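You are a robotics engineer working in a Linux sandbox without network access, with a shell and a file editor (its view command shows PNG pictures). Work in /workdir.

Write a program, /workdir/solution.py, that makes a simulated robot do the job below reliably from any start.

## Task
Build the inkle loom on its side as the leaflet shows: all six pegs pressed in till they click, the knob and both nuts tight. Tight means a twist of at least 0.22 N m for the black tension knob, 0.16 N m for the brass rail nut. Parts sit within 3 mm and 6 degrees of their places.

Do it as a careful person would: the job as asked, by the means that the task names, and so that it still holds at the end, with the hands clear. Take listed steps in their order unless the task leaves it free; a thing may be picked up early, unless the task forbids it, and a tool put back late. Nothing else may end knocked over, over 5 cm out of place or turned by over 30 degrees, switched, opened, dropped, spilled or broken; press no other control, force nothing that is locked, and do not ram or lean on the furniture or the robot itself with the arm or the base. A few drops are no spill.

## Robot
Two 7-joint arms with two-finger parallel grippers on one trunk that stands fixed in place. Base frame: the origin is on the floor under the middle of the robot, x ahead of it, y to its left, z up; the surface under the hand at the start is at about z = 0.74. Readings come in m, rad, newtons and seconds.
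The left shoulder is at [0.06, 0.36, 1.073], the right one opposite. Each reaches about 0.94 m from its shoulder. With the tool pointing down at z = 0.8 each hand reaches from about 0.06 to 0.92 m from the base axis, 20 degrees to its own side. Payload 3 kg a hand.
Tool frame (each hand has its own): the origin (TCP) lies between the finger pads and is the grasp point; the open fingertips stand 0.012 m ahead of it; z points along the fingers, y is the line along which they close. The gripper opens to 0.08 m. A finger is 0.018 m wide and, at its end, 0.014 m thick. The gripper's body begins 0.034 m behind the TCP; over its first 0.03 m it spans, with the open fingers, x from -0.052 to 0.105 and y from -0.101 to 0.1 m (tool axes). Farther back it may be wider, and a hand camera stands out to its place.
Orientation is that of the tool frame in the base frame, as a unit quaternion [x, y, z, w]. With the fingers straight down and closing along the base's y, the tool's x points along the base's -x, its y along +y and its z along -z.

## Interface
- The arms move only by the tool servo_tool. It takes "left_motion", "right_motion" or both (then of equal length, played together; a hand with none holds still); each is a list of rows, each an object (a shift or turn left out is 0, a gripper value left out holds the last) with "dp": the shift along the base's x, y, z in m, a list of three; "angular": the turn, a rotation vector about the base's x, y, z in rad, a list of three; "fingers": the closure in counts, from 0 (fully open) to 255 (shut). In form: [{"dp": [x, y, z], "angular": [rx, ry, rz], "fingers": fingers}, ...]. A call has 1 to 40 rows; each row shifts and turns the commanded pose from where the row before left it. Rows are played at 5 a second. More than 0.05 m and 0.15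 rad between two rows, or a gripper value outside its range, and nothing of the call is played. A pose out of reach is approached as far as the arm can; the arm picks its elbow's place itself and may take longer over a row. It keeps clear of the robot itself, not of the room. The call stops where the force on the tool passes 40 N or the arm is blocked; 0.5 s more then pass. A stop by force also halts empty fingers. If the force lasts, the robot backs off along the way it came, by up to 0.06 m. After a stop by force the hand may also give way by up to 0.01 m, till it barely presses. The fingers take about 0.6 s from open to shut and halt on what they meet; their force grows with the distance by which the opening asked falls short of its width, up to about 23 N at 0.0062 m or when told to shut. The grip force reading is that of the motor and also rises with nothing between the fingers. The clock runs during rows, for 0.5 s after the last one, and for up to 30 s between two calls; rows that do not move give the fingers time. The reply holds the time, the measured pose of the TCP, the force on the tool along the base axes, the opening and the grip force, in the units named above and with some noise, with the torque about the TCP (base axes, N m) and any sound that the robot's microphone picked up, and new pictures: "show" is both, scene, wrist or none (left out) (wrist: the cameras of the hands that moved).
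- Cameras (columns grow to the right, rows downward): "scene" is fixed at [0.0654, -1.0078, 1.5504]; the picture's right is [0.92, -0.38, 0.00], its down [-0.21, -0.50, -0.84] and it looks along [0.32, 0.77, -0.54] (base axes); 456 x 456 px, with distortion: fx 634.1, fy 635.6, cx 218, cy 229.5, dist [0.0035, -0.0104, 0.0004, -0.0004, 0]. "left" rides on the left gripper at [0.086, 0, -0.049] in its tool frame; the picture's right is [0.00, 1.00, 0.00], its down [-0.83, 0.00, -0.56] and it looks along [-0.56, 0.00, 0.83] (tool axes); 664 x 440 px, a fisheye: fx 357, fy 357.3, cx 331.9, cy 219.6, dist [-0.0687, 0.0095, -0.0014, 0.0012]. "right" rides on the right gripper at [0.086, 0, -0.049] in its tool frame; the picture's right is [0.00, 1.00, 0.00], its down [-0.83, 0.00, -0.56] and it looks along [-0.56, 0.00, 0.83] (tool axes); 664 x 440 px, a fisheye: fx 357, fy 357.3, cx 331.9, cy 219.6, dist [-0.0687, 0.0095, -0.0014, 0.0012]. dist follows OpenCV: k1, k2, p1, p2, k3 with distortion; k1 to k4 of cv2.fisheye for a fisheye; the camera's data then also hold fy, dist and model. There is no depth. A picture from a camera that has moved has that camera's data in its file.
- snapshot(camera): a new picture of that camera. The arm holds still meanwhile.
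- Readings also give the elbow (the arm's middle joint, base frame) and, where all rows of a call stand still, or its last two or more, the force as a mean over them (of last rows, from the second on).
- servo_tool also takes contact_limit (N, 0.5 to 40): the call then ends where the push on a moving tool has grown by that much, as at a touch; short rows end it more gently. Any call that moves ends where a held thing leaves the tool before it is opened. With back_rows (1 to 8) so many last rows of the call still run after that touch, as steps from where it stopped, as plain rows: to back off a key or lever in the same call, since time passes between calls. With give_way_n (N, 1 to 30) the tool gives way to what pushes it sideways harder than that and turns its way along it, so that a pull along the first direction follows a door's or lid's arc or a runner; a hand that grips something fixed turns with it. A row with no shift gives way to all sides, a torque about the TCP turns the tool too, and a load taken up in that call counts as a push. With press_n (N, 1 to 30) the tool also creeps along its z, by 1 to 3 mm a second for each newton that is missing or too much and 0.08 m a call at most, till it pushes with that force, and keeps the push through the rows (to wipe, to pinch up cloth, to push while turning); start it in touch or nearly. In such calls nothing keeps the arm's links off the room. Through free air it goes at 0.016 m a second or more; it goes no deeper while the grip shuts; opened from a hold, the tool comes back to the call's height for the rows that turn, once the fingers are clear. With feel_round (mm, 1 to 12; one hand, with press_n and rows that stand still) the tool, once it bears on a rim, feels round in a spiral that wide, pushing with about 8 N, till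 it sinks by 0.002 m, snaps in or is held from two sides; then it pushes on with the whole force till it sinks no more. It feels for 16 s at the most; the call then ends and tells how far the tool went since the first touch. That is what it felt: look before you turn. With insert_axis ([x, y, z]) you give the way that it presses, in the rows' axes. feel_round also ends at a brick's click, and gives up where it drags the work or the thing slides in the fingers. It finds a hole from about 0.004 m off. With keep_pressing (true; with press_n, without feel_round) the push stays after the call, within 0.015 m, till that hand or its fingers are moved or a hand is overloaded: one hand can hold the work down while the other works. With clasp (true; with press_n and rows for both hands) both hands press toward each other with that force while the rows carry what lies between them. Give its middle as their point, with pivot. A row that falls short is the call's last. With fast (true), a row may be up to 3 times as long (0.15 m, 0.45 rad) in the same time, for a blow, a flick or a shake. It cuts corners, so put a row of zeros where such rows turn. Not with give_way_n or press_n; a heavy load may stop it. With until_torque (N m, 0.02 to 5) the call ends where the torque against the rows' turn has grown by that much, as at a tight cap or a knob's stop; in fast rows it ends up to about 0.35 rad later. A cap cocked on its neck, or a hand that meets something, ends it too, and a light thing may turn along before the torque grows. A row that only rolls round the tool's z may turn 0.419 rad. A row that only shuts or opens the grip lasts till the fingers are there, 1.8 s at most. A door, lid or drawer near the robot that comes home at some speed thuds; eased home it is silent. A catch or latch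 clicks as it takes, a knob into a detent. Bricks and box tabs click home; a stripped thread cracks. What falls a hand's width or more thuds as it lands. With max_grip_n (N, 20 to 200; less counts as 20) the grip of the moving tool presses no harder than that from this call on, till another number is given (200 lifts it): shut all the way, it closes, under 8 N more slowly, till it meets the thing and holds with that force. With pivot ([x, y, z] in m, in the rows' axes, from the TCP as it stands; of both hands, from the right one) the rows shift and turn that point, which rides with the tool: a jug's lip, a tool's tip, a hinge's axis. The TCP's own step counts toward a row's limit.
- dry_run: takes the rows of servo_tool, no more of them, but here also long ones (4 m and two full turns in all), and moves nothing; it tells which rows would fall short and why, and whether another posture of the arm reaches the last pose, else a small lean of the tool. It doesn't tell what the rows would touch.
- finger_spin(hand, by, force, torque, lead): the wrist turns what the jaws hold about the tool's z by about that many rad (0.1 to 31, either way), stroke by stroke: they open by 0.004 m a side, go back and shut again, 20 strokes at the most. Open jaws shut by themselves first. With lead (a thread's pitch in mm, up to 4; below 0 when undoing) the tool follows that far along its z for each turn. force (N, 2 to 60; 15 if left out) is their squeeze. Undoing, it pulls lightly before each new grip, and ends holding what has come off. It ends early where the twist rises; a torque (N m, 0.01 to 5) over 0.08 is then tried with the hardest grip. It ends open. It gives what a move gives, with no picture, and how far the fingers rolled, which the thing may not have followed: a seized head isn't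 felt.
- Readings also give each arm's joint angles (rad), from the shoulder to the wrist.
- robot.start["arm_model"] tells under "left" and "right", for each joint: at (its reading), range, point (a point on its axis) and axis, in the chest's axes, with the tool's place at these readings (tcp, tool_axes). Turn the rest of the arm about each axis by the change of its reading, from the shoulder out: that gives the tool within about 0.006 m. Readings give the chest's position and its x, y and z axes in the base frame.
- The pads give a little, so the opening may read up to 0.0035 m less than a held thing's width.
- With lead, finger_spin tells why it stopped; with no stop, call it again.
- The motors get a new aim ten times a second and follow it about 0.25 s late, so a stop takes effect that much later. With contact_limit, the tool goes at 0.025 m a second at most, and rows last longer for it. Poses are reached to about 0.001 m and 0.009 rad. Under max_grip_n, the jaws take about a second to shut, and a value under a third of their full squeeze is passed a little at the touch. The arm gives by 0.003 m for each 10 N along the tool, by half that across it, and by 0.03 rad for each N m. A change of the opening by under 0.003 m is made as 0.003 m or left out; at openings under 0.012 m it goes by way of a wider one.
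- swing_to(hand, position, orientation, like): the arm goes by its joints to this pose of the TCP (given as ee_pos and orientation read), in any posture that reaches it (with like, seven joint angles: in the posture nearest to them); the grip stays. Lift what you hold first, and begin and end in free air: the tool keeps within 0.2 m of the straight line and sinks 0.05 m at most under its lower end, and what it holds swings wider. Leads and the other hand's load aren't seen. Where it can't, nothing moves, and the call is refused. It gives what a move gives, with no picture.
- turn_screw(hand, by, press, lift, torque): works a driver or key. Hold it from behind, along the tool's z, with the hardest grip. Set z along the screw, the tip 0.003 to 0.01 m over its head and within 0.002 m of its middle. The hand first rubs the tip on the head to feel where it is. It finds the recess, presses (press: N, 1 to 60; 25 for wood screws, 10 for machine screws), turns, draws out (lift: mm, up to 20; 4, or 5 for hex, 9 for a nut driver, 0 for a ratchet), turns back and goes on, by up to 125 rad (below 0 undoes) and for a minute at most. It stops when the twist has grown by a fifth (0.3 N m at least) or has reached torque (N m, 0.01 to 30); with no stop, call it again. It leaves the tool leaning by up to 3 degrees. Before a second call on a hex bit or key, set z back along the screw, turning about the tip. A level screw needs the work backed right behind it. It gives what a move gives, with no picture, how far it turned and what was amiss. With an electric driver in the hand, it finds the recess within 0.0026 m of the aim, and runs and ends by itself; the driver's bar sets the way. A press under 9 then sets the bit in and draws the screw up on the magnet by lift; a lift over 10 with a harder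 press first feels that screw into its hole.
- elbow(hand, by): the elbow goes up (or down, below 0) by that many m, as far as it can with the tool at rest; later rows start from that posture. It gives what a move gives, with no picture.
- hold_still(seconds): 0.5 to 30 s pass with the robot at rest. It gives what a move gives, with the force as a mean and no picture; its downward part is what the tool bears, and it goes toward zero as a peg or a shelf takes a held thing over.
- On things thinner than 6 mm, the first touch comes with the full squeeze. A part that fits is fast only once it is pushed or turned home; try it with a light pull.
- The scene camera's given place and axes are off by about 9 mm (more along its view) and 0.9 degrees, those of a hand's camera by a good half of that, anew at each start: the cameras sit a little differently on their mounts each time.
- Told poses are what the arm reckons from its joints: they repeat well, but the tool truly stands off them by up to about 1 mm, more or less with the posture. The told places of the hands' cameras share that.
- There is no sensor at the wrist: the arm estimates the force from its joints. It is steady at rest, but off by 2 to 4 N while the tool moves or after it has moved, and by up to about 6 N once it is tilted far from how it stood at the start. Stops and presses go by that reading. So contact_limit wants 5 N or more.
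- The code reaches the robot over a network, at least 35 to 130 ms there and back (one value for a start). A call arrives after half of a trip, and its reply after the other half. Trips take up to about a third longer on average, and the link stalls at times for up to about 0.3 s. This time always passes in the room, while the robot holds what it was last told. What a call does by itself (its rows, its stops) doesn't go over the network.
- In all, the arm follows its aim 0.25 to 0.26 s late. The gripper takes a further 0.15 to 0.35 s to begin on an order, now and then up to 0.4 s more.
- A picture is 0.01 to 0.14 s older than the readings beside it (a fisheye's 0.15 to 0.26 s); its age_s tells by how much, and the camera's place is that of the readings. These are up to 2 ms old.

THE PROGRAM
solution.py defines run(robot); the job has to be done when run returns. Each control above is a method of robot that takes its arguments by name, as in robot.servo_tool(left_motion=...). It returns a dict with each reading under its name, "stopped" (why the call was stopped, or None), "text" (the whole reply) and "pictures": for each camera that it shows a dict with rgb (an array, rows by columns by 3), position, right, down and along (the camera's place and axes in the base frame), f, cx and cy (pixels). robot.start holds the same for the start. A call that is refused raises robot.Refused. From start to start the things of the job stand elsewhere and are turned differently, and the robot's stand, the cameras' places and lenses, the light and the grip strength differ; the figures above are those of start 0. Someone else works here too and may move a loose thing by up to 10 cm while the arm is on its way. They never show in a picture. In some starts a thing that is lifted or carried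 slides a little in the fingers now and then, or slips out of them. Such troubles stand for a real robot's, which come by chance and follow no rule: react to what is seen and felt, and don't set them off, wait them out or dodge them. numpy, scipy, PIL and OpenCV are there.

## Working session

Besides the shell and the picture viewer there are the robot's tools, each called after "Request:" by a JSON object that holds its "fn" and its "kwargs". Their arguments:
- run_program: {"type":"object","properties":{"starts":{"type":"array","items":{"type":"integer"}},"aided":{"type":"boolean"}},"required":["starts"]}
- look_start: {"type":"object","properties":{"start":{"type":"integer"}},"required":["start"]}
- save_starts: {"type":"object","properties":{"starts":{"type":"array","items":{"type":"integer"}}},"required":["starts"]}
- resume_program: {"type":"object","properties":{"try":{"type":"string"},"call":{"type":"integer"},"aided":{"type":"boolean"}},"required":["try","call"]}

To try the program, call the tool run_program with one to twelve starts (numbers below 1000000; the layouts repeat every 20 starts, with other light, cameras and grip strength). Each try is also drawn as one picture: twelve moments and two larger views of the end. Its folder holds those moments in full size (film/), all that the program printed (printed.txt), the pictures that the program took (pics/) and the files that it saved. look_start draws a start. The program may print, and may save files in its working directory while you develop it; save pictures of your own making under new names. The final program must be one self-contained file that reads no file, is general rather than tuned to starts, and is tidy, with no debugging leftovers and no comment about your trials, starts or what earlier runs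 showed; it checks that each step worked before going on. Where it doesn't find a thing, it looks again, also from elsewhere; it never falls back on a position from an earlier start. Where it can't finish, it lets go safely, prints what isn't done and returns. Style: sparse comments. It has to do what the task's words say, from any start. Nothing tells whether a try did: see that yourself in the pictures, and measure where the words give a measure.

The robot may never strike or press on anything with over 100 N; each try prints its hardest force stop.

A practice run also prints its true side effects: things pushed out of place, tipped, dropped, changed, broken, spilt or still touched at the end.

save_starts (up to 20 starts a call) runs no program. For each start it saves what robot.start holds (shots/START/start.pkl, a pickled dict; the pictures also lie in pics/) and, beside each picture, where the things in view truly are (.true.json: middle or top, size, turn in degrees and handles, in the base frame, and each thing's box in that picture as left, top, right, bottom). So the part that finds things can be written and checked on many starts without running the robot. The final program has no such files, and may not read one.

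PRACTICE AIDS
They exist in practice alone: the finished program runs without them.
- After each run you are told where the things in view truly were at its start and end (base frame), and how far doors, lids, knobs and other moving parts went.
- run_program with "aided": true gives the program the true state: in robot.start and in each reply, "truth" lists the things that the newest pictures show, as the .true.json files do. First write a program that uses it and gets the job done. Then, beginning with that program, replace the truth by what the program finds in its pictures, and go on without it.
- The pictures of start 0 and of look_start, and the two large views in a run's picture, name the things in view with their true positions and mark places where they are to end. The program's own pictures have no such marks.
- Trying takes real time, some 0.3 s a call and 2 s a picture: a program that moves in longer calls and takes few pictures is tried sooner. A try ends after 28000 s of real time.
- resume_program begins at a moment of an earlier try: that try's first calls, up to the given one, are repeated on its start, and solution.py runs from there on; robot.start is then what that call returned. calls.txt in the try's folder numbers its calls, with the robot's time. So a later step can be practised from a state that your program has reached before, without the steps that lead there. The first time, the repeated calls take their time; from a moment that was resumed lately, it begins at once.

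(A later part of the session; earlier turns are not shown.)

View /workdir/dev/m_scene0.png

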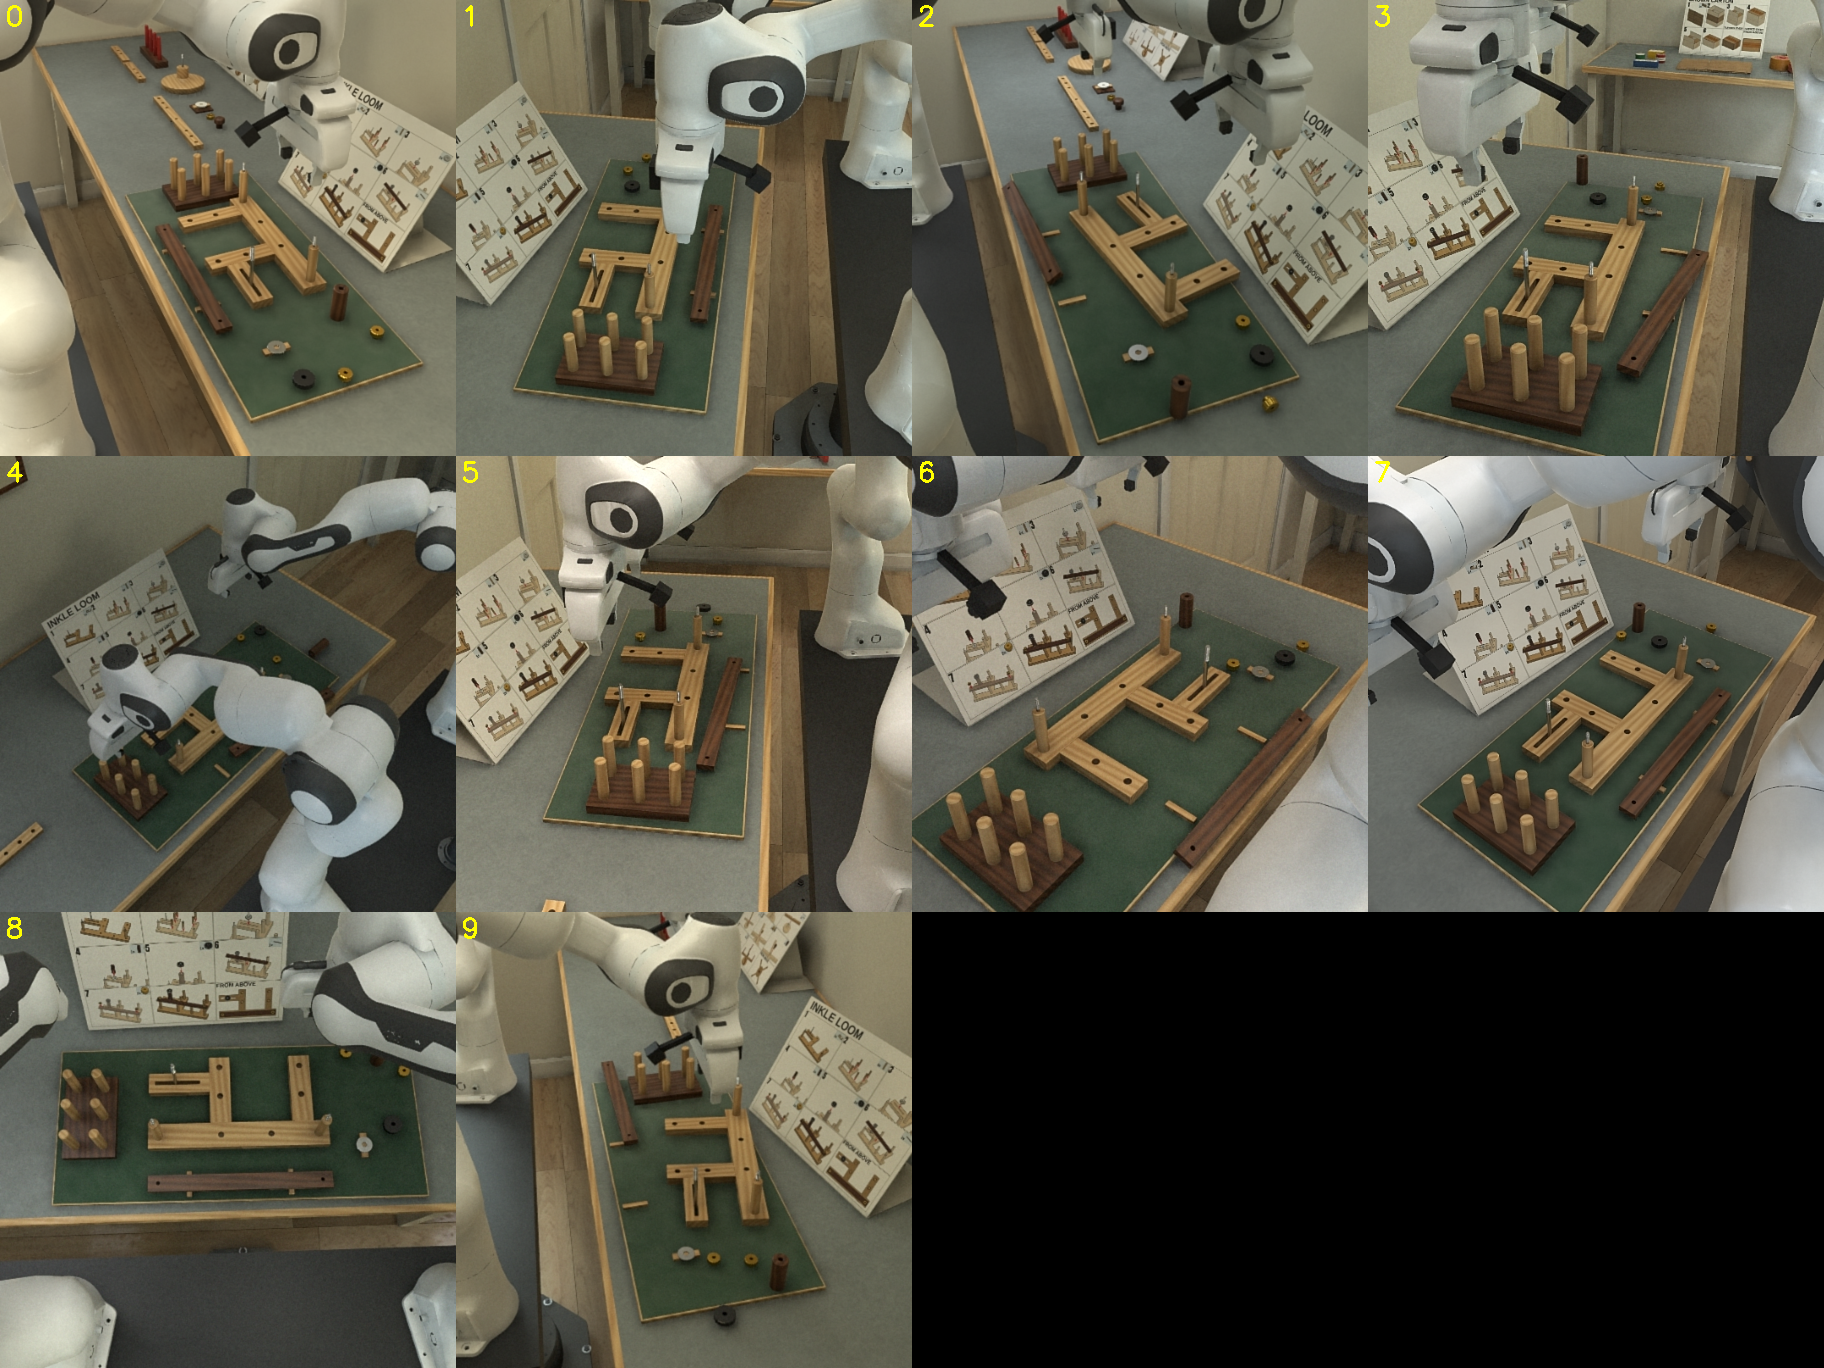

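View /workdir/dev/m_scene1.png

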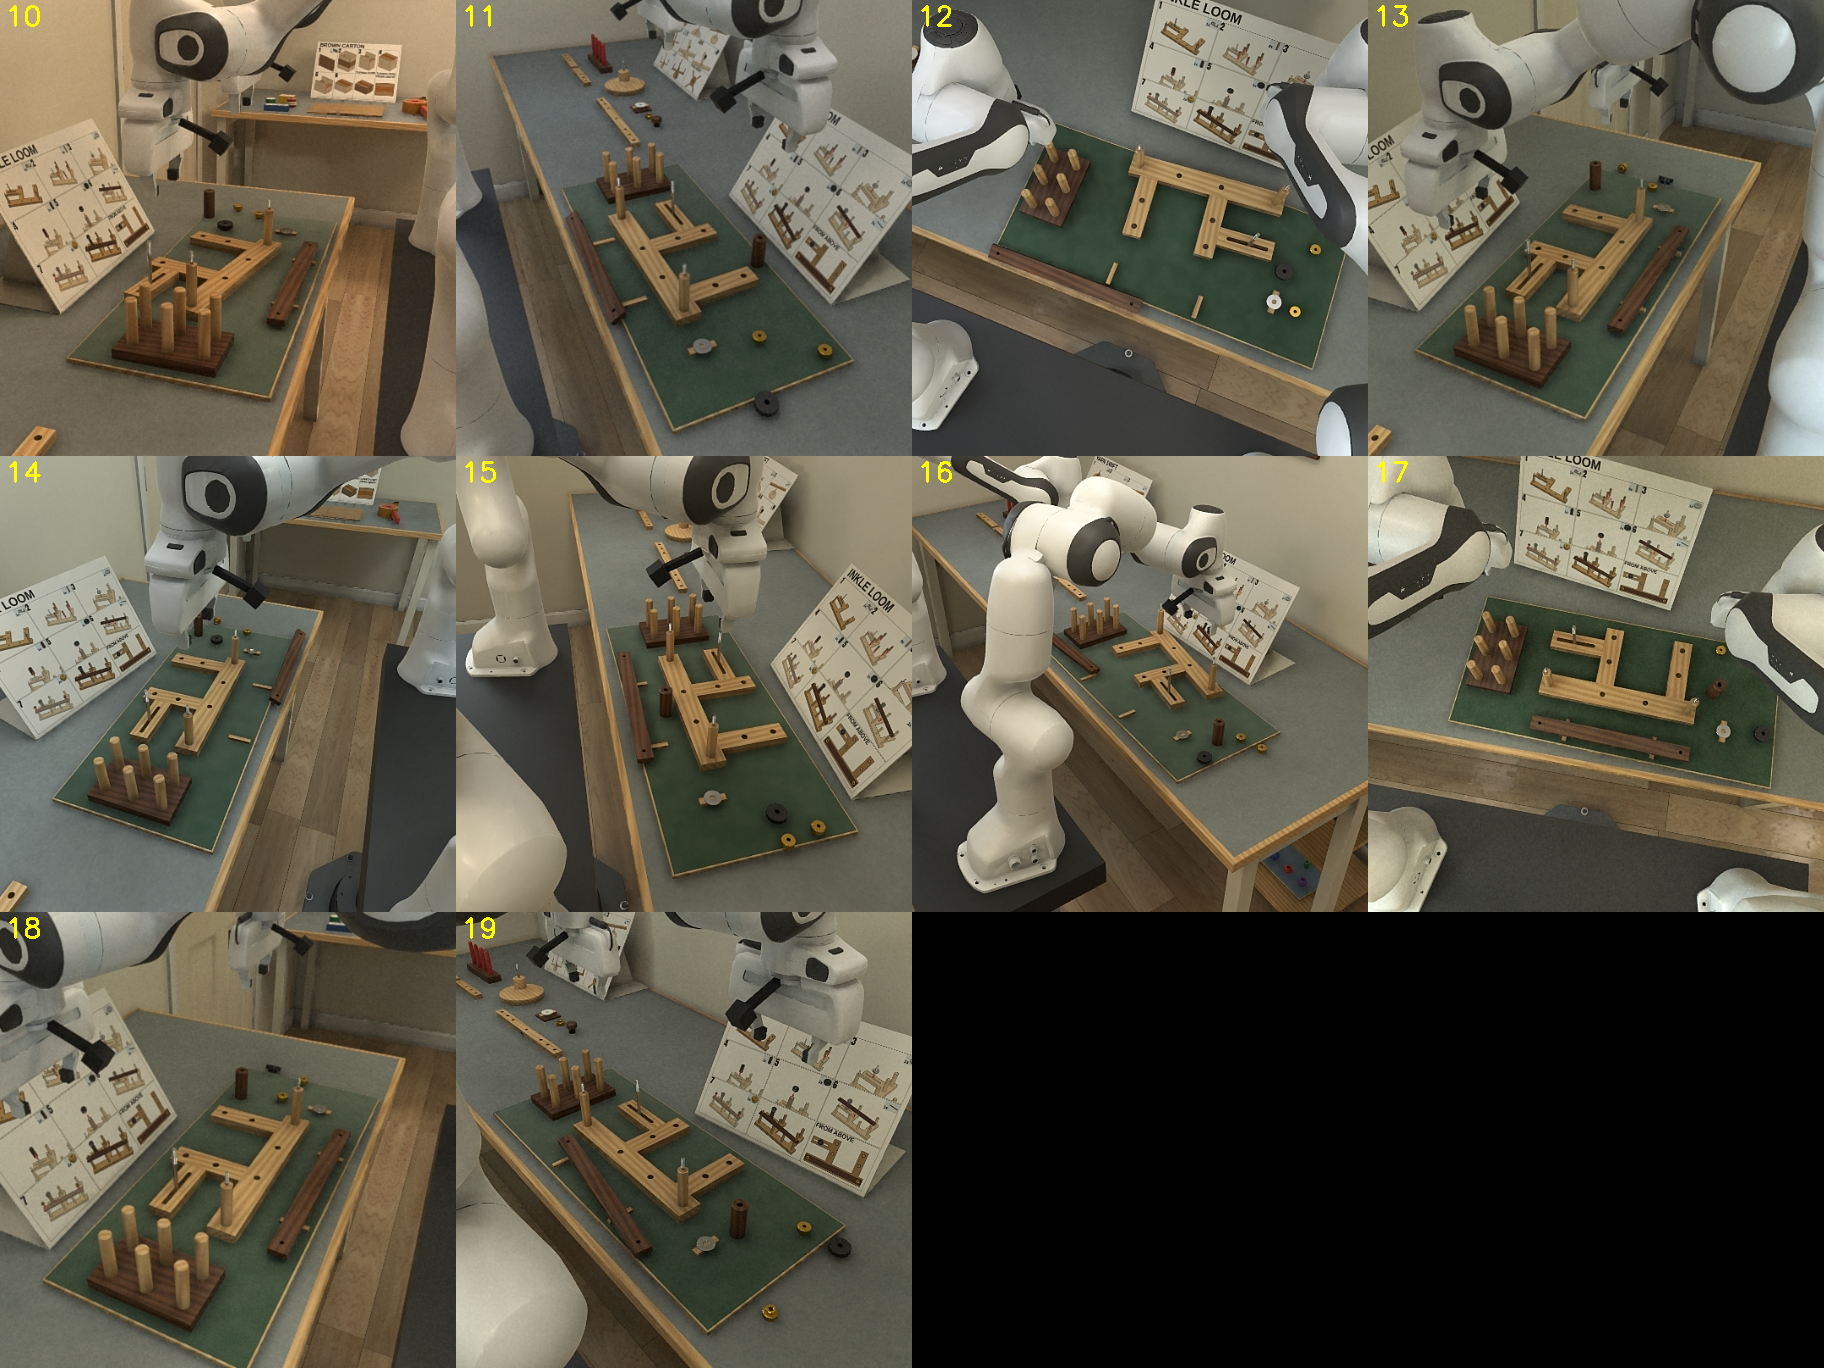

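```bash
cd /workdir; cat > solution.py <<'E'
import numpy as np, os, pickle, cv2
from scipy.spatial.transform import Rotation as Rot
DOWN=np.diag([-1.,1,-1])
def run(robot):
    print(os.getcwd(), os.listdir('.'), os.path.exists('/workdir/dev'))
    st={'r':robot.start}
    def pose(h):
        r=st['r']; return np.array(r[h+'_ee_pos']),Rot.from_quat(r[h+'_orientation']).as_matrix()
    def go(h,p,R,**k):
        p0,R0=pose(h); d=np.array(p)-p0; a=Rot.from_matrix(R@R0.T).as_rotvec()
        n=int(max(1,np.ceil(np.linalg.norm(d)/0.04),np.ceil(np.linalg.norm(a)/0.14)))
        rows=[{'dp':list(d/n),'angular':list(a/n)}]*n
        st['r']=robot.servo_tool(**{h+'_motion':rows},**k)
        print(st['r']['text'])
    def look(h,campos,R,name):
        go(h,np.array(campos)-R@np.array([0.086,0,-0.049]),R)
        robot.hold_still(seconds=0.5)
        r=robot.snapshot(camera=h)
        print(r.keys(), r['text'])
        pickle.dump(r['pictures'][h],open(name+'.pkl','wb'))
    go('left',[0.45,0.45,1.1],DOWN)
    R=Rot.from_rotvec([0,-0.3,0]).as_matrix()@DOWN
    n=np.array([-0.81,0,0.59]); u=np.array([0.59,0,0.81]); c=np.array([0.863,0.049,0.873])
    look('right',c+n*0.27,R,'leaf')
    for i,du in enumerate([0.07,-0.01,-0.09]):
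        for j,dy in enumerate([-0.13,0,0.13]):
            look('right',c+n*0.15+u*du+[0,dy,0],R,f'leaf{i}{j}')
    go('right',[0.55,0,1.05],DOWN)
    R=Rot.from_rotvec([0,0.5,0]).as_matrix()@DOWN
    look('right',[0.53,0,1.1],R,'top')
    look('right',[0.53,-0.3,1.0],R,'top2')
E
```

```text
(no output)
```

Request:
{"fn": "run_program", "kwargs": {"starts": [0], "aided": true}}

```text
start 0: the program ran to its end; ended at 40 s after 38 calls; force stops 0; side effects: none; picture: runs/003_start0/film.png
truly, at the start (base frame, m): loom frame middle [0.542, 0.001, 0.812], turned 90.0 degrees; steel loom washer middle [0.473, -0.293, 0.758], turned -90.0 degrees; dark tension sleeve middle [0.619, -0.256, 0.785], turned 100.0 degrees; dark side rail middle [0.403, -0.043, 0.763], turned -90.0 degrees; warp peg middle [0.483, 0.282, 0.801], turned -90.0 degrees; warp peg middle [0.483, 0.227, 0.801], turned -90.0 degrees; warp peg middle [0.543, 0.282, 0.801], turned -90.0 degrees; warp peg middle [0.543, 0.227, 0.801], turned -90.0 degrees; warp peg middle [0.603, 0.282, 0.801], turned -90.0 degrees; warp peg middle [0.603, 0.227, 0.801], turned -90.0 degrees; black tension knob middle [0.48, -0.378, 0.758], turned -90.0 degrees; brass rail nut middle [0.549, -0.395, 0.758], turned -108.0 degrees; brass rail nut middle [0.657, -0.328, 0.758], turned -97.0 degrees; warp peg holder middle [0.543, 0.254, 0.759], turned -90.0 degrees; loom leaflet middle [0.863, 0.049, 0.873], turned -86.0 degrees; green project board middle [0.533, -0.043, 0.748], turned -90.0 degrees
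truly, at the end (base frame, m): loom frame middle [0.542, 0.001, 0.812], turned 90.0 degrees; steel loom washer middle [0.473, -0.293, 0.758], turned -90.0 degrees; dark tension sleeve middle [0.619, -0.256, 0.785], turned 100.0 degrees; dark side rail middle [0.403, -0.043, 0.763], turned -90.0 degrees; warp peg middle [0.483, 0.282, 0.801], turned -90.0 degrees; warp peg middle [0.483, 0.227, 0.801], turned -90.0 degrees; warp peg middle [0.543, 0.282, 0.801], turned -90.0 degrees; warp peg middle [0.543, 0.227, 0.801], turned -90.0 degrees; warp peg middle [0.603, 0.282, 0.801], turned -90.0 degrees; warp peg middle [0.603, 0.227, 0.801], turned -90.0 degrees; black tension knob middle [0.48, -0.378, 0.758], turned -90.0 degrees; brass rail nut middle [0.549, -0.395, 0.758], turned -108.0 degrees; brass rail nut middle [0.657, -0.328, 0.758], turned -97.0 degrees; green project board middle [0.533, -0.043, 0.748], turned -90.0 degrees; warp peg holder middle [0.543, 0.254, 0.759], turned -90.0 degrees
.4501, 0.4493, 1.1001]
left_orientation: [-0.001, 1.0, 0.0, 0.0]
left_wrist_force: [1.3, -0.3, 0.1]
left_torque: [-0.09, 0.08, 0.12]
left_width: 0.0799
left_finger_force: 0.0
left_joint angles: [-0.058, -0.482, -0.152, 2.473, -0.077, 1.145, -0.159]
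left_elbow: [-0.0149, 0.3681, 1.391]
right_ee_pos: [0.5506, 0.0009, 1.0503]
right_orientation: [0.0, 1.0, 0.003, 0.001]
right_wrist_force: [0.8, -0.1, -0.4]
right_torque: [0.1, -0.1, 0.1]
right_width: 0.0799
right_finger_force: 0.0
right_joint angles: [0.552, 0.199, 0.089, 1.866, -0.016, 1.073, 0.646]
right_elbow: [0.1781, -0.2791, 1.3661]
right joints allow a turn about the tool's z of: [1.396, -4.363]
chest position: [-0.0001, -0.0001, 1.073]
chest axes: [[1.0, 0.0, 0.0001], [0.0, 1.0, 0.0], [-0.0001, 0.0, 1.0]]
t: 35.4
left_ee_pos: [0.4501, 0.4494, 1.1001]
left_orientation: [-0.001, 1.0, 0.0, 0.0]
left_wrist_force: [0.6, -0.5, -0.1]
left_torque: [-0.08, 0.03, 0.03]
left_width: 0.0799
left_finger_force: 0.0
left_joint angles: [-0.056, -0.482, -0.152, 2.473, -0.077, 1.145, -0.159]
left_elbow: [-0.014, 0.368, 1.3909]
right_ee_pos: [0.5816, -0.0008, 1.0156]
right_orientation: [-0.002, 0.969, -0.003, -0.248]
right_wrist_force: [-0.6, 1.2, -0.3]
right_torque: [0.02, -0.03, 0.06]
right_width: 0.0799
right_finger_force: 0.0
right_joint angles: [0.447, 0.613, 0.106, 1.3, 0.187, 1.667, 0.52]
right_elbow: [0.281, -0.2442, 1.284]
right joints allow a turn about the tool's z of: [1.571, -4.712]
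chest position: [-0.0001, -0.0001, 1.073]
chest axes: [[1.0, 0.0, 0.0001], [0.0, 1.0, 0.0], [-0.0001, 0.0, 1.0]]
dict_keys(['stopped', 'text', 'taken', 'truth', 'pictures']) taken
t: 38.7
left_ee_pos: [0.4502, 0.4494, 1.0999]
left_orientation: [-0.001, 1.0, 0.0, 0.0]
left_wrist_force: [1.4, 0.0, -1.3]
left_torque: [-0.19, 0.15, 0.1]
left_width: 0.0799
left_finger_force: 0.1
left_joint angles: [-0.056, -0.482, -0.152, 2.475, -0.077, 1.145, -0.159]
left_elbow: [-0.014, 0.3679, 1.391]
right_ee_pos: [0.5812, -0.2993, 0.9161]
right_orientation: [0.001, 0.969, 0.0, -0.249]
right_wrist_force: [0.0, 1.0, -1.9]
right_torque: [0.0, 0.1, 0.1]
right_width: 0.0799
right_finger_force: 0.1
right_joint angles: [0.188, 0.415, -0.099, 1.871, 0.086, 1.36, 0.049]
right_elbow: [0.261, -0.33, 1.3289]
right joints allow a turn about the tool's z of: [2.094, -3.84]
chest position: [-0.0001, 0.0001, 1.073]
chest axes: [[1.0, -0.0001, 0.0001], [0.0001, 1.0, -0.0002], [-0.0001, 0.0002, 1.0]]
dict_keys(['stopped', 'text', 'taken', 'truth', 'pictures']) taken
```

```bash
cd /workdir; ls -R runs/003_start0 | head -100; head -30 runs/003_start0/printed.txt; cat runs/003_start0/calls.txt | cut -c1-200 | head -20
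```

```text
runs/003_start0:
calls.txt
film
film.png
leaf.pkl
leaf00.pkl
leaf01.pkl
leaf02.pkl
leaf10.pkl
leaf11.pkl
leaf12.pkl
leaf20.pkl
leaf21.pkl
leaf22.pkl
pics
printed.txt
solution.py
top.pkl
top2.pkl

runs/003_start0/film:
00_0s.png
01_6s.png
02_6s.png
03_11s.png
04_17s.png
05_17s.png
06_23s.png
07_23s.png
08_29s.png
09_35s.png
10_35s.png
11_40s.png

runs/003_start0/pics:
000_left.json
000_left.png
000_right.json
000_right.png
000_scene.json
000_scene.png
005_right.json
005_right.png
008_right.json
008_right.png
012_right.json
012_right.png
015_right.json
015_right.png
019_right.json
019_right.png
022_right.json
022_right.png
025_right.json
025_right.png
029_right.json
029_right.png
032_right.json
032_right.png
036_right.json
036_right.png
041_right.json
041_right.png
044_right.json
044_right.png
/workdir/runs/003_start0 ['.link', 'solution.py', 'printed.txt', 'pics'] True
t: 2.2
left_ee_pos: [0.4496, 0.4498, 1.1003]
left_orientation: [0.0, 1.0, -0.001, 0.001]
left_wrist_force: [1.8, 0.4, -0.9]
left_torque: [-0.13, 0.19, 0.1]
left_width: 0.0799
left_finger_force: 0.1
left_joint angles: [-0.056, -0.485, -0.154, 2.477, -0.075, 1.145, -0.162]
left_elbow: [-0.0158, 0.3679, 1.3911]
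right_ee_pos: [0.5217, -0.2353, 1.0837]
right_orientation: [0.0, 1.0, 0.0, 0.0]
right_wrist_force: [-0.9, 0.4, 0.5]
right_torque: [0.01, -0.11, -0.04]
right_width: 0.0799
right_finger_force: 0.0
right_joint angles: [0.134, -0.22, 0.122, 2.281, 0.03, 1.079, 0.239]
right_elbow: [0.0701, -0.3491, 1.3989]
left joints allow a turn about the tool's z of: [4.363, -3.316]
chest position: [0.0002, -0.0002, 1.073]
chest axes: [[1.0, 0.0001, -0.0002], [-0.0001, 1.0, 0.0001], [0.0002, -0.0001, 1.0]]
t: 5.5
left_ee_pos: [0.4501, 0.4496, 1.1004]
left_orientation: [-0.001, 1.0, 0.0, 0.0]
left_wrist_force: [1.4, 1.2, -0.8]
left_torque: [-0.17, 0.09, 0.05]
left_width: 0.0799
left_finger_force: 0.0
left_joint angles: [-0.056, -0.482, -0.152, 2.473, -0.077, 1.147, -0.159]
left_elbow: [-0.0149, 0.3681, 1.391]
1 2.2 s servo_tool
2 5.5 s servo_tool
3 6.6 s hold_still
4 6.6 s snapshot
5 9.2 s servo_tool
6 10.2 s hold_still
7 10.3 s snapshot
8 11.2 s servo_tool
9 12.2 s hold_still
10 12.3 s snapshot
11 13.1 s servo_tool
12 14.2 s hold_still
13 14.2 s snapshot
14 15.6 s servo_tool
15 16.7 s hold_still
16 16.7 s snapshot
17 18.2 s servo_tool
18 19.3 s hold_still
19 19.4 s snapshot
20 20.2 s servo_tool
```

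```bash
cd /workdir; cat > dev/leaf.py <<'E'
import pickle,cv2,numpy as np
d='runs/003_start0/'
L=lambda n: pickle.load(open(d+n+'.pkl','rb'))['rgb'][::-1,::-1,::-1]
cv2.imwrite('dev/leaf.png',cv2.resize(L('leaf'),None,fx=2,fy=2,interpolation=cv2.INTER_CUBIC))
cv2.imwrite('dev/leafs.png',np.vstack([np.hstack([L(f'leaf{i}{j}') for j in (2,1,0)]) for i in range(3)]))
cv2.imwrite('dev/top.png',cv2.resize(np.vstack([L('top'),L('top2')]),None,fx=1.7,fy=1.7,interpolation=cv2.INTER_CUBIC))
E
python3 dev/leaf.py
```

```text
(no output)
```

View /workdir/dev/leaf.png

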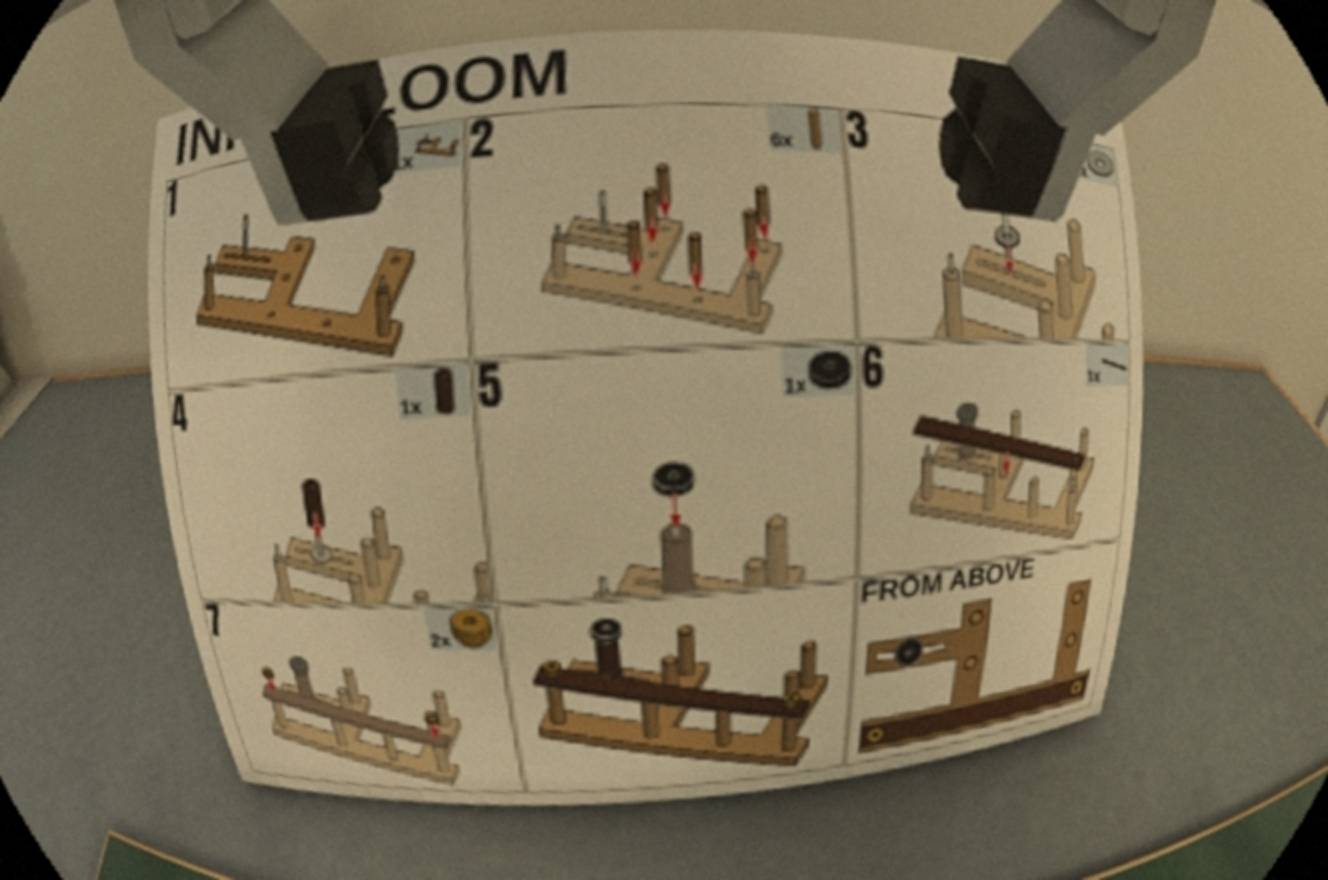

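View /workdir/dev/leafs.png

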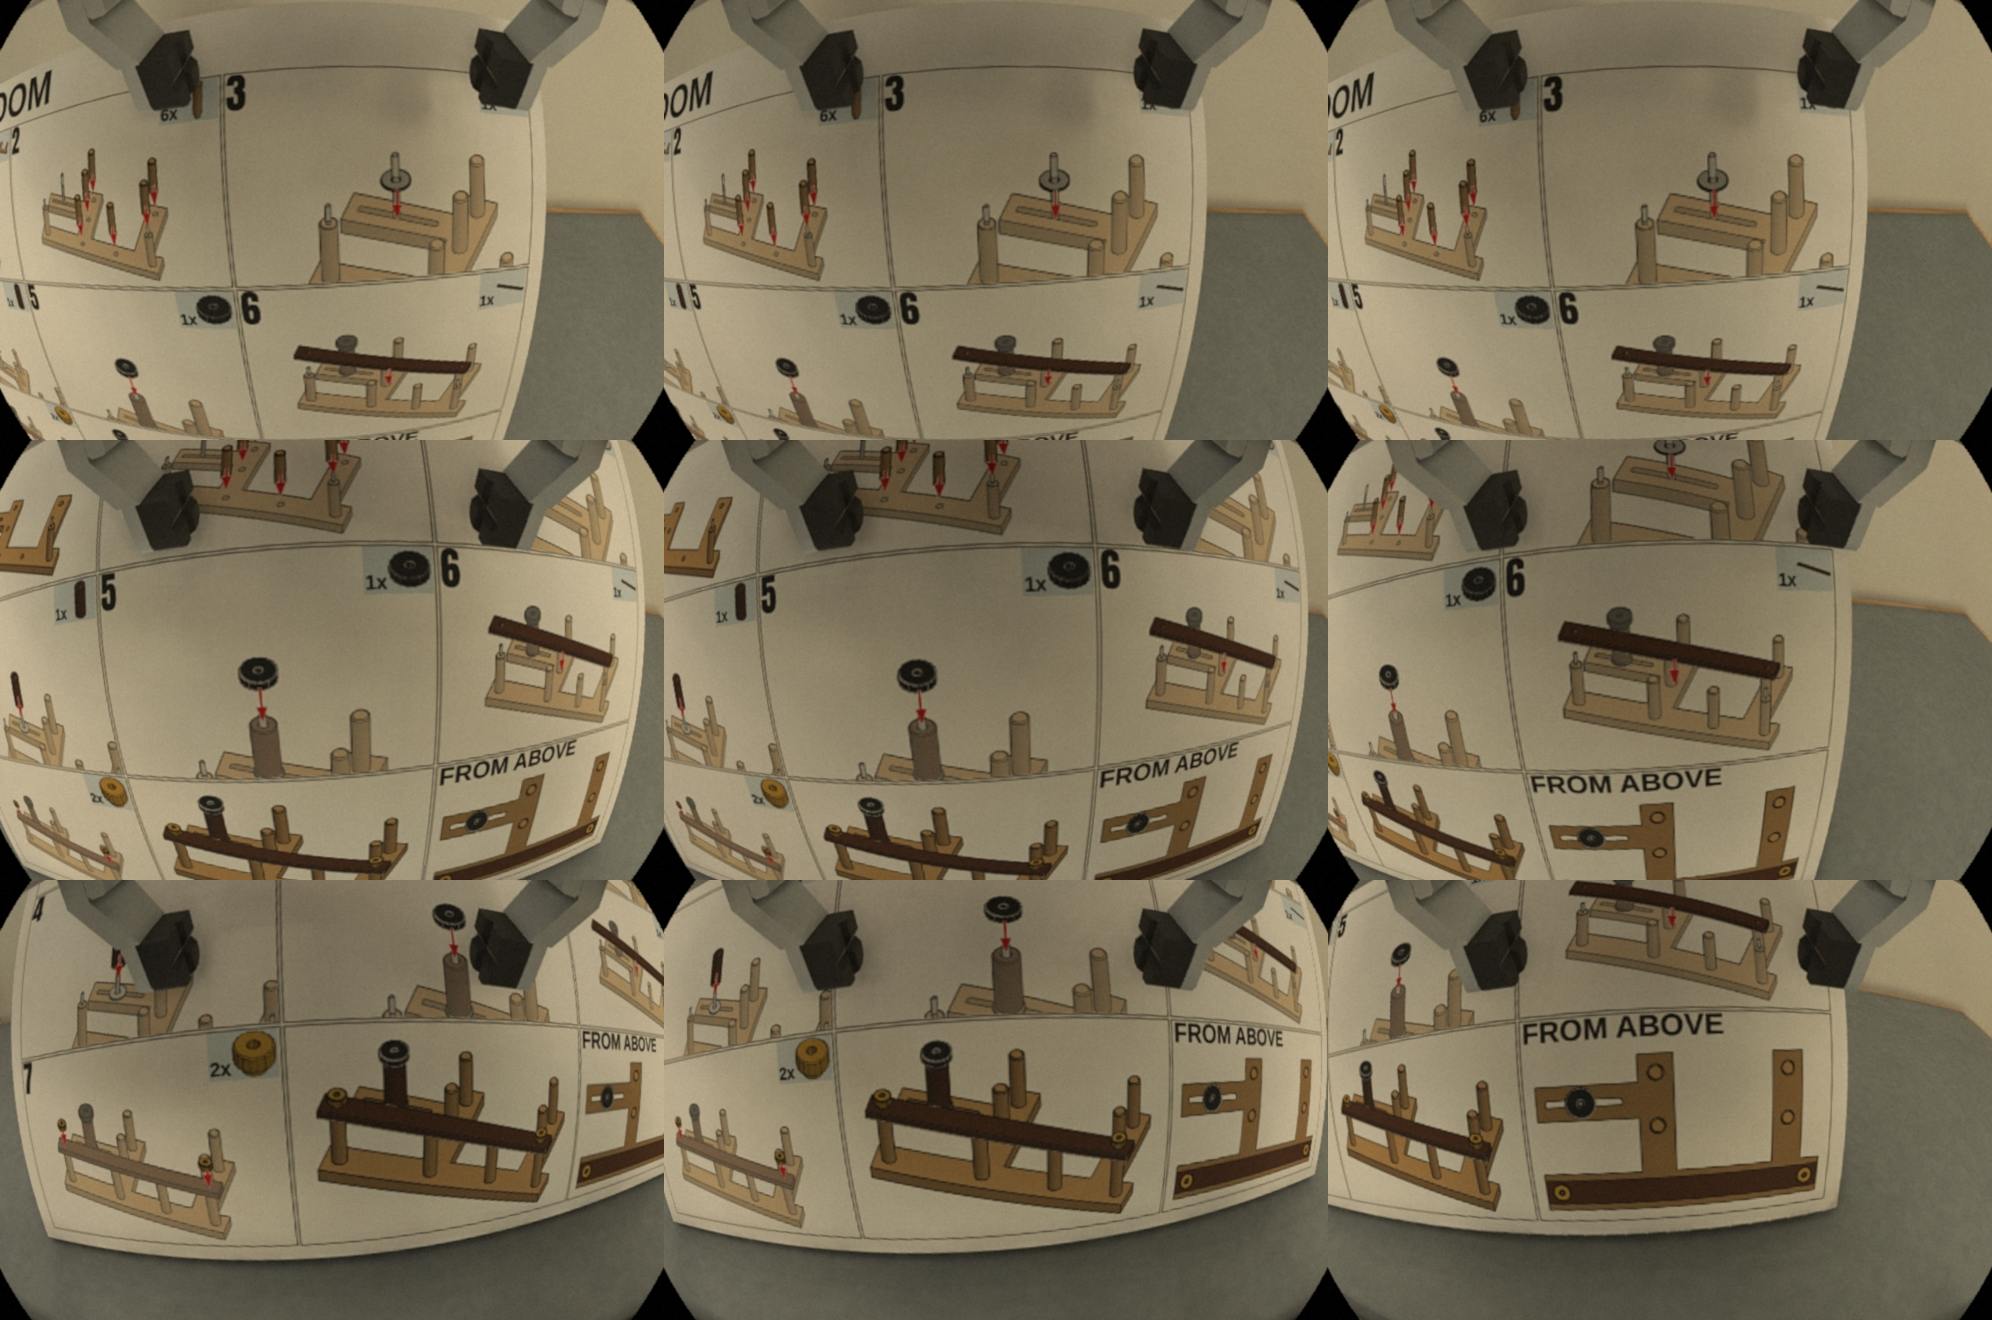

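View /workdir/dev/top.png

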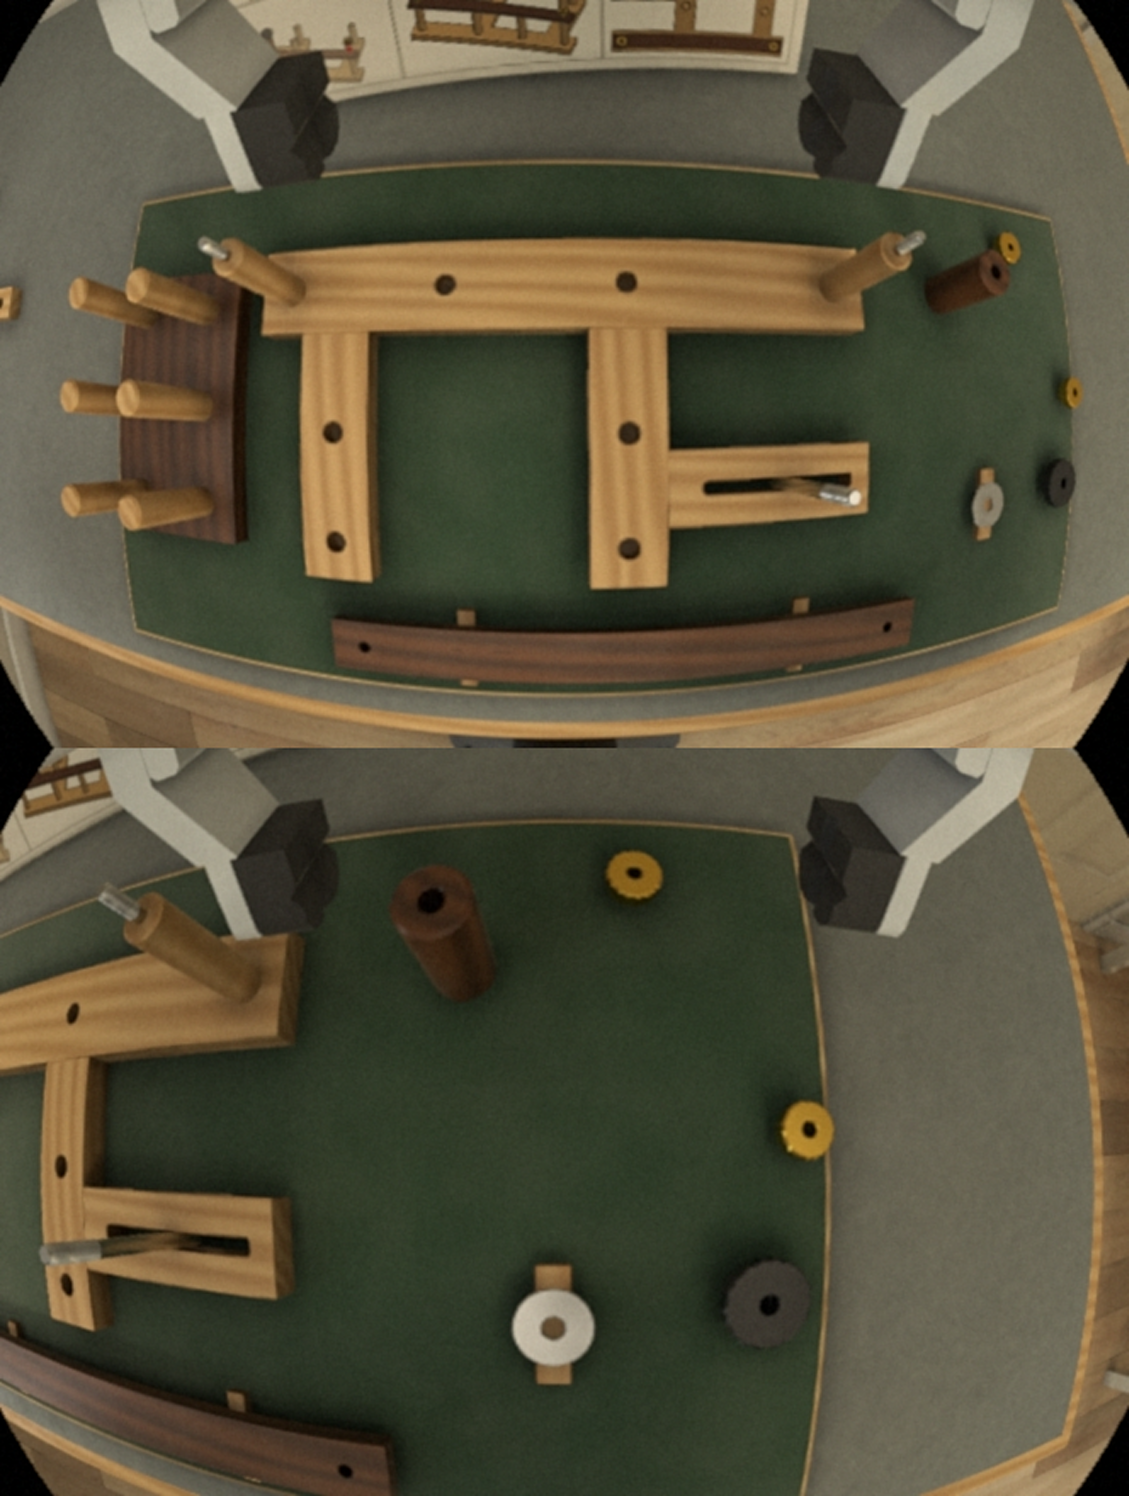

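```bash
cd /workdir; cat > dev/ex.py <<'E'
import numpy as np, os, pickle, cv2
from scipy.spatial.transform import Rotation as Rot
DOWN=np.diag([-1.,1,-1]); CAM=np.array([0.086,0,-0.049])
np.set_printoptions(precision=4,suppress=True,linewidth=200)
def RV(*v): return Rot.from_rotvec(v).as_matrix()
def ori(yaw=0,pitch=0,roll=0): return RV(0,0,yaw)@RV(0,pitch,0)@RV(roll,0,0)@DOWN
class X:
    def __init__(s,robot): s.robot=robot; s.r=robot.start; s.truth=robot.start.get('truth')
    def pose(s,h):
        r=s.r; return np.array(r[h+'_ee_pos']),Rot.from_quat(r[h+'_orientation']).as_matrix()
    def say(s,h,tag=''):
        r=s.r
        keys=('t:','left_','right_','chest','left joints','right joints')
        extra=[l for l in r['text'].split('\n') if not l.startswith(keys)]
        print(tag,h,'t',r['t'],r[h+'_ee_pos'],r[h+'_orientation'],'F',r[h+'_wrist_force'],'T',r[h+'_torque'],'w',r[h+'_width'],r[h+'_finger_force'],'stop',r['stopped'],extra)
    def rows(s,h,rows,tag='',**k):
        s.r=s.robot.servo_tool(**{h+'_motion':rows},**k); s.say(h,tag); return s.r
    def go(s,h,p,R=None,step=0.04,fingers=None,tag='',**k):
        p0,R0=s.pose(h); R=R0 if R is None else R
        d=np.array(p)-p0; a=Rot.from_matrix(R@R0.T).as_rotvec()
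        n=int(max(1,np.ceil(np.linalg.norm(d)/step),np.ceil(np.linalg.norm(a)/0.14)))
        row={'dp':list(d/n),'angular':list(a/n)}
        if fingers is not None: row['fingers']=fingers
        return s.rows(h,[row]*n,tag,**k)
    def by(s,h,d,n=1,tag='',**k):
        return s.rows(h,[{'dp':list(np.array(d,float)/n)}]*n,tag,**k)
    def grip(s,h,c,**k): return s.rows(h,[{'fingers':c}],'grip',**k)
    def call(s,name,h,**k):
        s.r=getattr(s.robot,name)(**k); s.say(h,name); return s.r
    def snap(s,h,name):
        r=s.robot.snapshot(camera=h)
        if 'truth' in r: s.truth=r['truth']
        pickle.dump(dict(r['pictures'][h],truth=r.get('truth'),tcp=s.pose(h) if h!='scene' else None),open(name+'.pkl','wb'))
    def look(s,h,target,R,dist,name):
        along=R@np.array([-0.5625,0,0.8268])
        s.go(h,np.array(target)-along*dist-R@CAM,R,tag=name)
        s.snap(h,name)
E
cat > solution.py <<'E'
import sys; sys.path.insert(0,'/workdir/dev')
from ex import *
def run(robot):
    x=X(robot)
    print(robot.start['truth'])
    print([k for k in dir(robot) if not k.startswith('_')])
    x.go('left',[0.4,0.5,1.1],DOWN)
    c=[0.545,0,0.77]
    i=0
    for yaw,pitch,d,t in [(0,0.5,0.3,c),(0,0.2,0.28,c),(0,-0.2,0.3,c),(0.8,0.2,0.28,c),(1.5,0.3,0.28,c),(0,0.3,0.22,[0.55,0.07,0.77]),(0,0.3,0.22,[0.55,-0.09,0.77]),(-0.8,0.2,0.28,c),
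        (0,-0.3,0.2,[0.49,-0.12,0.84]),(0.7,-0.3,0.2,[0.49,-0.12,0.84]),(0,-0.2,0.17,[0.61,-0.16,0.86]),(1.0,-0.2,0.17,[0.61,-0.16,0.86])]:
        x.look('right',t,ori(yaw,pitch),d,f'v{i}'); i+=1
    x.go('right',[0.5,-0.3,0.95],DOWN)
    for k in range(3):
        x.by('right',[0.001,0,0])
    x.by('right',[0,0,0]);x.by('right',[0,0,0])
    for k in range(3):
        x.by('right',[0,0.0005,0])
    x.call('hold_still','right',seconds=1)
    print(x.r['text'])
    print(robot.dry_run(right_motion=[{'dp':[0.2,0.7,-0.1]}]))
    print(robot.dry_run(right_motion=[{'dp':[0.,0.1,-0.1]}]))
    x.look('right',[0.49,-0.36,0.76],ori(0,-0.3),0.2,f'v{i}'); i+=1
    x.look('right',[0.62,-0.3,0.78],ori(0,-0.3),0.2,f'v{i}'); i+=1
E
```

```text
(no output)
```

Request:
{"fn": "run_program", "kwargs": {"starts": [0], "aided": true}}

```text
start 0: the program ran to its end; ended at 41 s after 41 calls; force stops 0; side effects: none; picture: runs/004_start0/film.png
truly, at the start (base frame, m): loom frame middle [0.542, 0.001, 0.812], turned 90.0 degrees; steel loom washer middle [0.473, -0.293, 0.758], turned -90.0 degrees; dark tension sleeve middle [0.619, -0.256, 0.785], turned 100.0 degrees; dark side rail middle [0.403, -0.043, 0.763], turned -90.0 degrees; warp peg middle [0.483, 0.282, 0.801], turned -90.0 degrees; warp peg middle [0.483, 0.227, 0.801], turned -90.0 degrees; warp peg middle [0.543, 0.282, 0.801], turned -90.0 degrees; warp peg middle [0.543, 0.227, 0.801], turned -90.0 degrees; warp peg middle [0.603, 0.282, 0.801], turned -90.0 degrees; warp peg middle [0.603, 0.227, 0.801], turned -90.0 degrees; black tension knob middle [0.48, -0.378, 0.758], turned -90.0 degrees; brass rail nut middle [0.549, -0.395, 0.758], turned -108.0 degrees; brass rail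 nut middle [0.657, -0.328, 0.758], turned -97.0 degrees; warp peg holder middle [0.543, 0.254, 0.759], turned -90.0 degrees; loom leaflet middle [0.863, 0.049, 0.873], turned -86.0 degrees; green project board middle [0.533, -0.043, 0.748], turned -90.0 degrees
truly, at the end (base frame, m): loom frame middle [0.542, 0.001, 0.812], turned 90.0 degrees; steel loom washer middle [0.473, -0.293, 0.758], turned -90.0 degrees; dark tension sleeve middle [0.619, -0.256, 0.785], turned 100.0 degrees; dark side rail middle [0.403, -0.043, 0.763], turned -90.0 degrees; warp peg middle [0.483, 0.282, 0.801], turned -90.0 degrees; warp peg middle [0.483, 0.227, 0.801], turned -90.0 degrees; warp peg middle [0.543, 0.282, 0.801], turned -90.0 degrees; warp peg middle [0.543, 0.227, 0.801], turned -90.0 degrees; warp peg middle [0.603, 0.282, 0.801], turned -90.0 degrees; warp peg middle [0.603, 0.227, 0.801], turned -90.0 degrees; black tension knob middle [0.48, -0.378, 0.758], turned -90.0 degrees; brass rail nut middle [0.549, -0.395, 0.758], turned -108.0 degrees; brass rail nut middle [0.657, -0.328, 0.758], turned -97.0 degrees; green project board middle [0.533, -0.043, 0.748], turned -90.0 degrees; warp peg holder middle [0.543, 0.254, 0.759], turned -90.0 degrees
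y row is in reach': '', 'truth': [{'name': 'loom frame', 'centre': [0.542, 0.001, 0.812], 'size': [0.36, 0.192, 0.123], 'yaw': 90.0, 'tilt': 0, 'foot_top_z': [0.75, 0.873]}, {'name': 'steel loom washer', 'centre': [0.473, -0.293, 0.758], 'size': [0.032, 0.032, 0.003], 'yaw': -90.0, 'tilt': 0, 'foot_top_z': [0.757, 0.76]}, {'name': 'dark tension sleeve', 'centre': [0.619, -0.256, 0.785], 'size': [0.028, 0.028, 0.07], 'yaw': 100.0, 'tilt': 0, 'foot_top_z': [0.75, 0.82]}, {'name': 'dark side rail', 'centre': [0.403, -0.043, 0.763], 'size': [0.36, 0.032, 0.012], 'yaw': -90.0, 'tilt': 0, 'foot_top_z': [0.757, 0.769]}, {'name': 'warp peg', 'centre': [0.483, 0.282, 0.801], 'size': [0.019, 0.019, 0.091], 'yaw': -90.0, 'tilt': 0, 'foot_top_z': [0.756, 0.847]}, {'name': 'warp peg', 'centre': [0.483, 0.227, 0.801], 'size': [0.019, 0.019, 0.091], 'yaw': -90.0, 'tilt': 0, 'foot_top_z': [0.756, 0.847]}, {'name': 'warp peg', 'centre': [0.543, 0.282, 0.801], 'size': [0.019, 0.019, 0.091], 'yaw': -90.0, 'tilt': 0, 'foot_top_z': [0.756, 0.847]}, {'name': 'warp peg', 'centre': [0.543, 0.227, 0.801], 'size': [0.019, 0.019, 0.091], 'yaw': -90.0, 'tilt': 0, 'foot_top_z': [0.756, 0.847]}, {'name': 'warp peg', 'centre': [0.603, 0.282, 0.801], 'size': [0.019, 0.019, 0.091], 'yaw': -90.0, 'tilt': 0, 'foot_top_z': [0.756, 0.847]}, {'name': 'warp peg', 'centre': [0.603, 0.227, 0.801], 'size': [0.019, 0.019, 0.091], 'yaw': -90.0, 'tilt': 0, 'foot_top_z': [0.756, 0.847]}, {'name': 'black tension knob', 'centre': [0.48, -0.378, 0.758], 'size': [0.038, 0.038, 0.017], 'yaw': -90.0, 'tilt': 0, 'foot_top_z': [0.75, 0.767]}, {'name': 'brass rail nut', 'centre': [0.549, -0.395, 0.758], 'size': [0.024, 0.024, 0.017], 'yaw': -108.0, 'tilt': 0, 'foot_top_z': [0.75, 0.767]}, {'name': 'brass rail nut', 'centre':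 [0.657, -0.328, 0.758], 'size': [0.024, 0.024, 0.017], 'yaw': -97.0, 'tilt': 0, 'foot_top_z': [0.75, 0.767]}, {'name': 'green project board', 'centre': [0.533, -0.043, 0.748], 'size': [0.74, 0.33, 0.017], 'yaw': -90.0, 'tilt': 0, 'foot_top_z': [0.74, 0.757]}, {'name': 'warp peg holder', 'centre': [0.543, 0.254, 0.759], 'size': [0.105, 0.17, 0.018], 'yaw': -90.0, 'tilt': 0, 'foot_top_z': [0.75, 0.768]}], 'pictures': {}}
v12 right t 38.7 [0.4295, -0.3596, 0.8633] [0.0, 0.989, 0.003, 0.146] F [1.2, 1.2, -1.0] T [-0.04, -0.16, 0.02] w 0.0799 0.1 stop None []
v13 right t 40.9 [0.5601, -0.3011, 0.8833] [0.002, 0.989, 0.0, 0.149] F [0.4, 0.3, 0.1] T [-0.03, -0.14, 0.07] w 0.0799 0.1 stop None []
```

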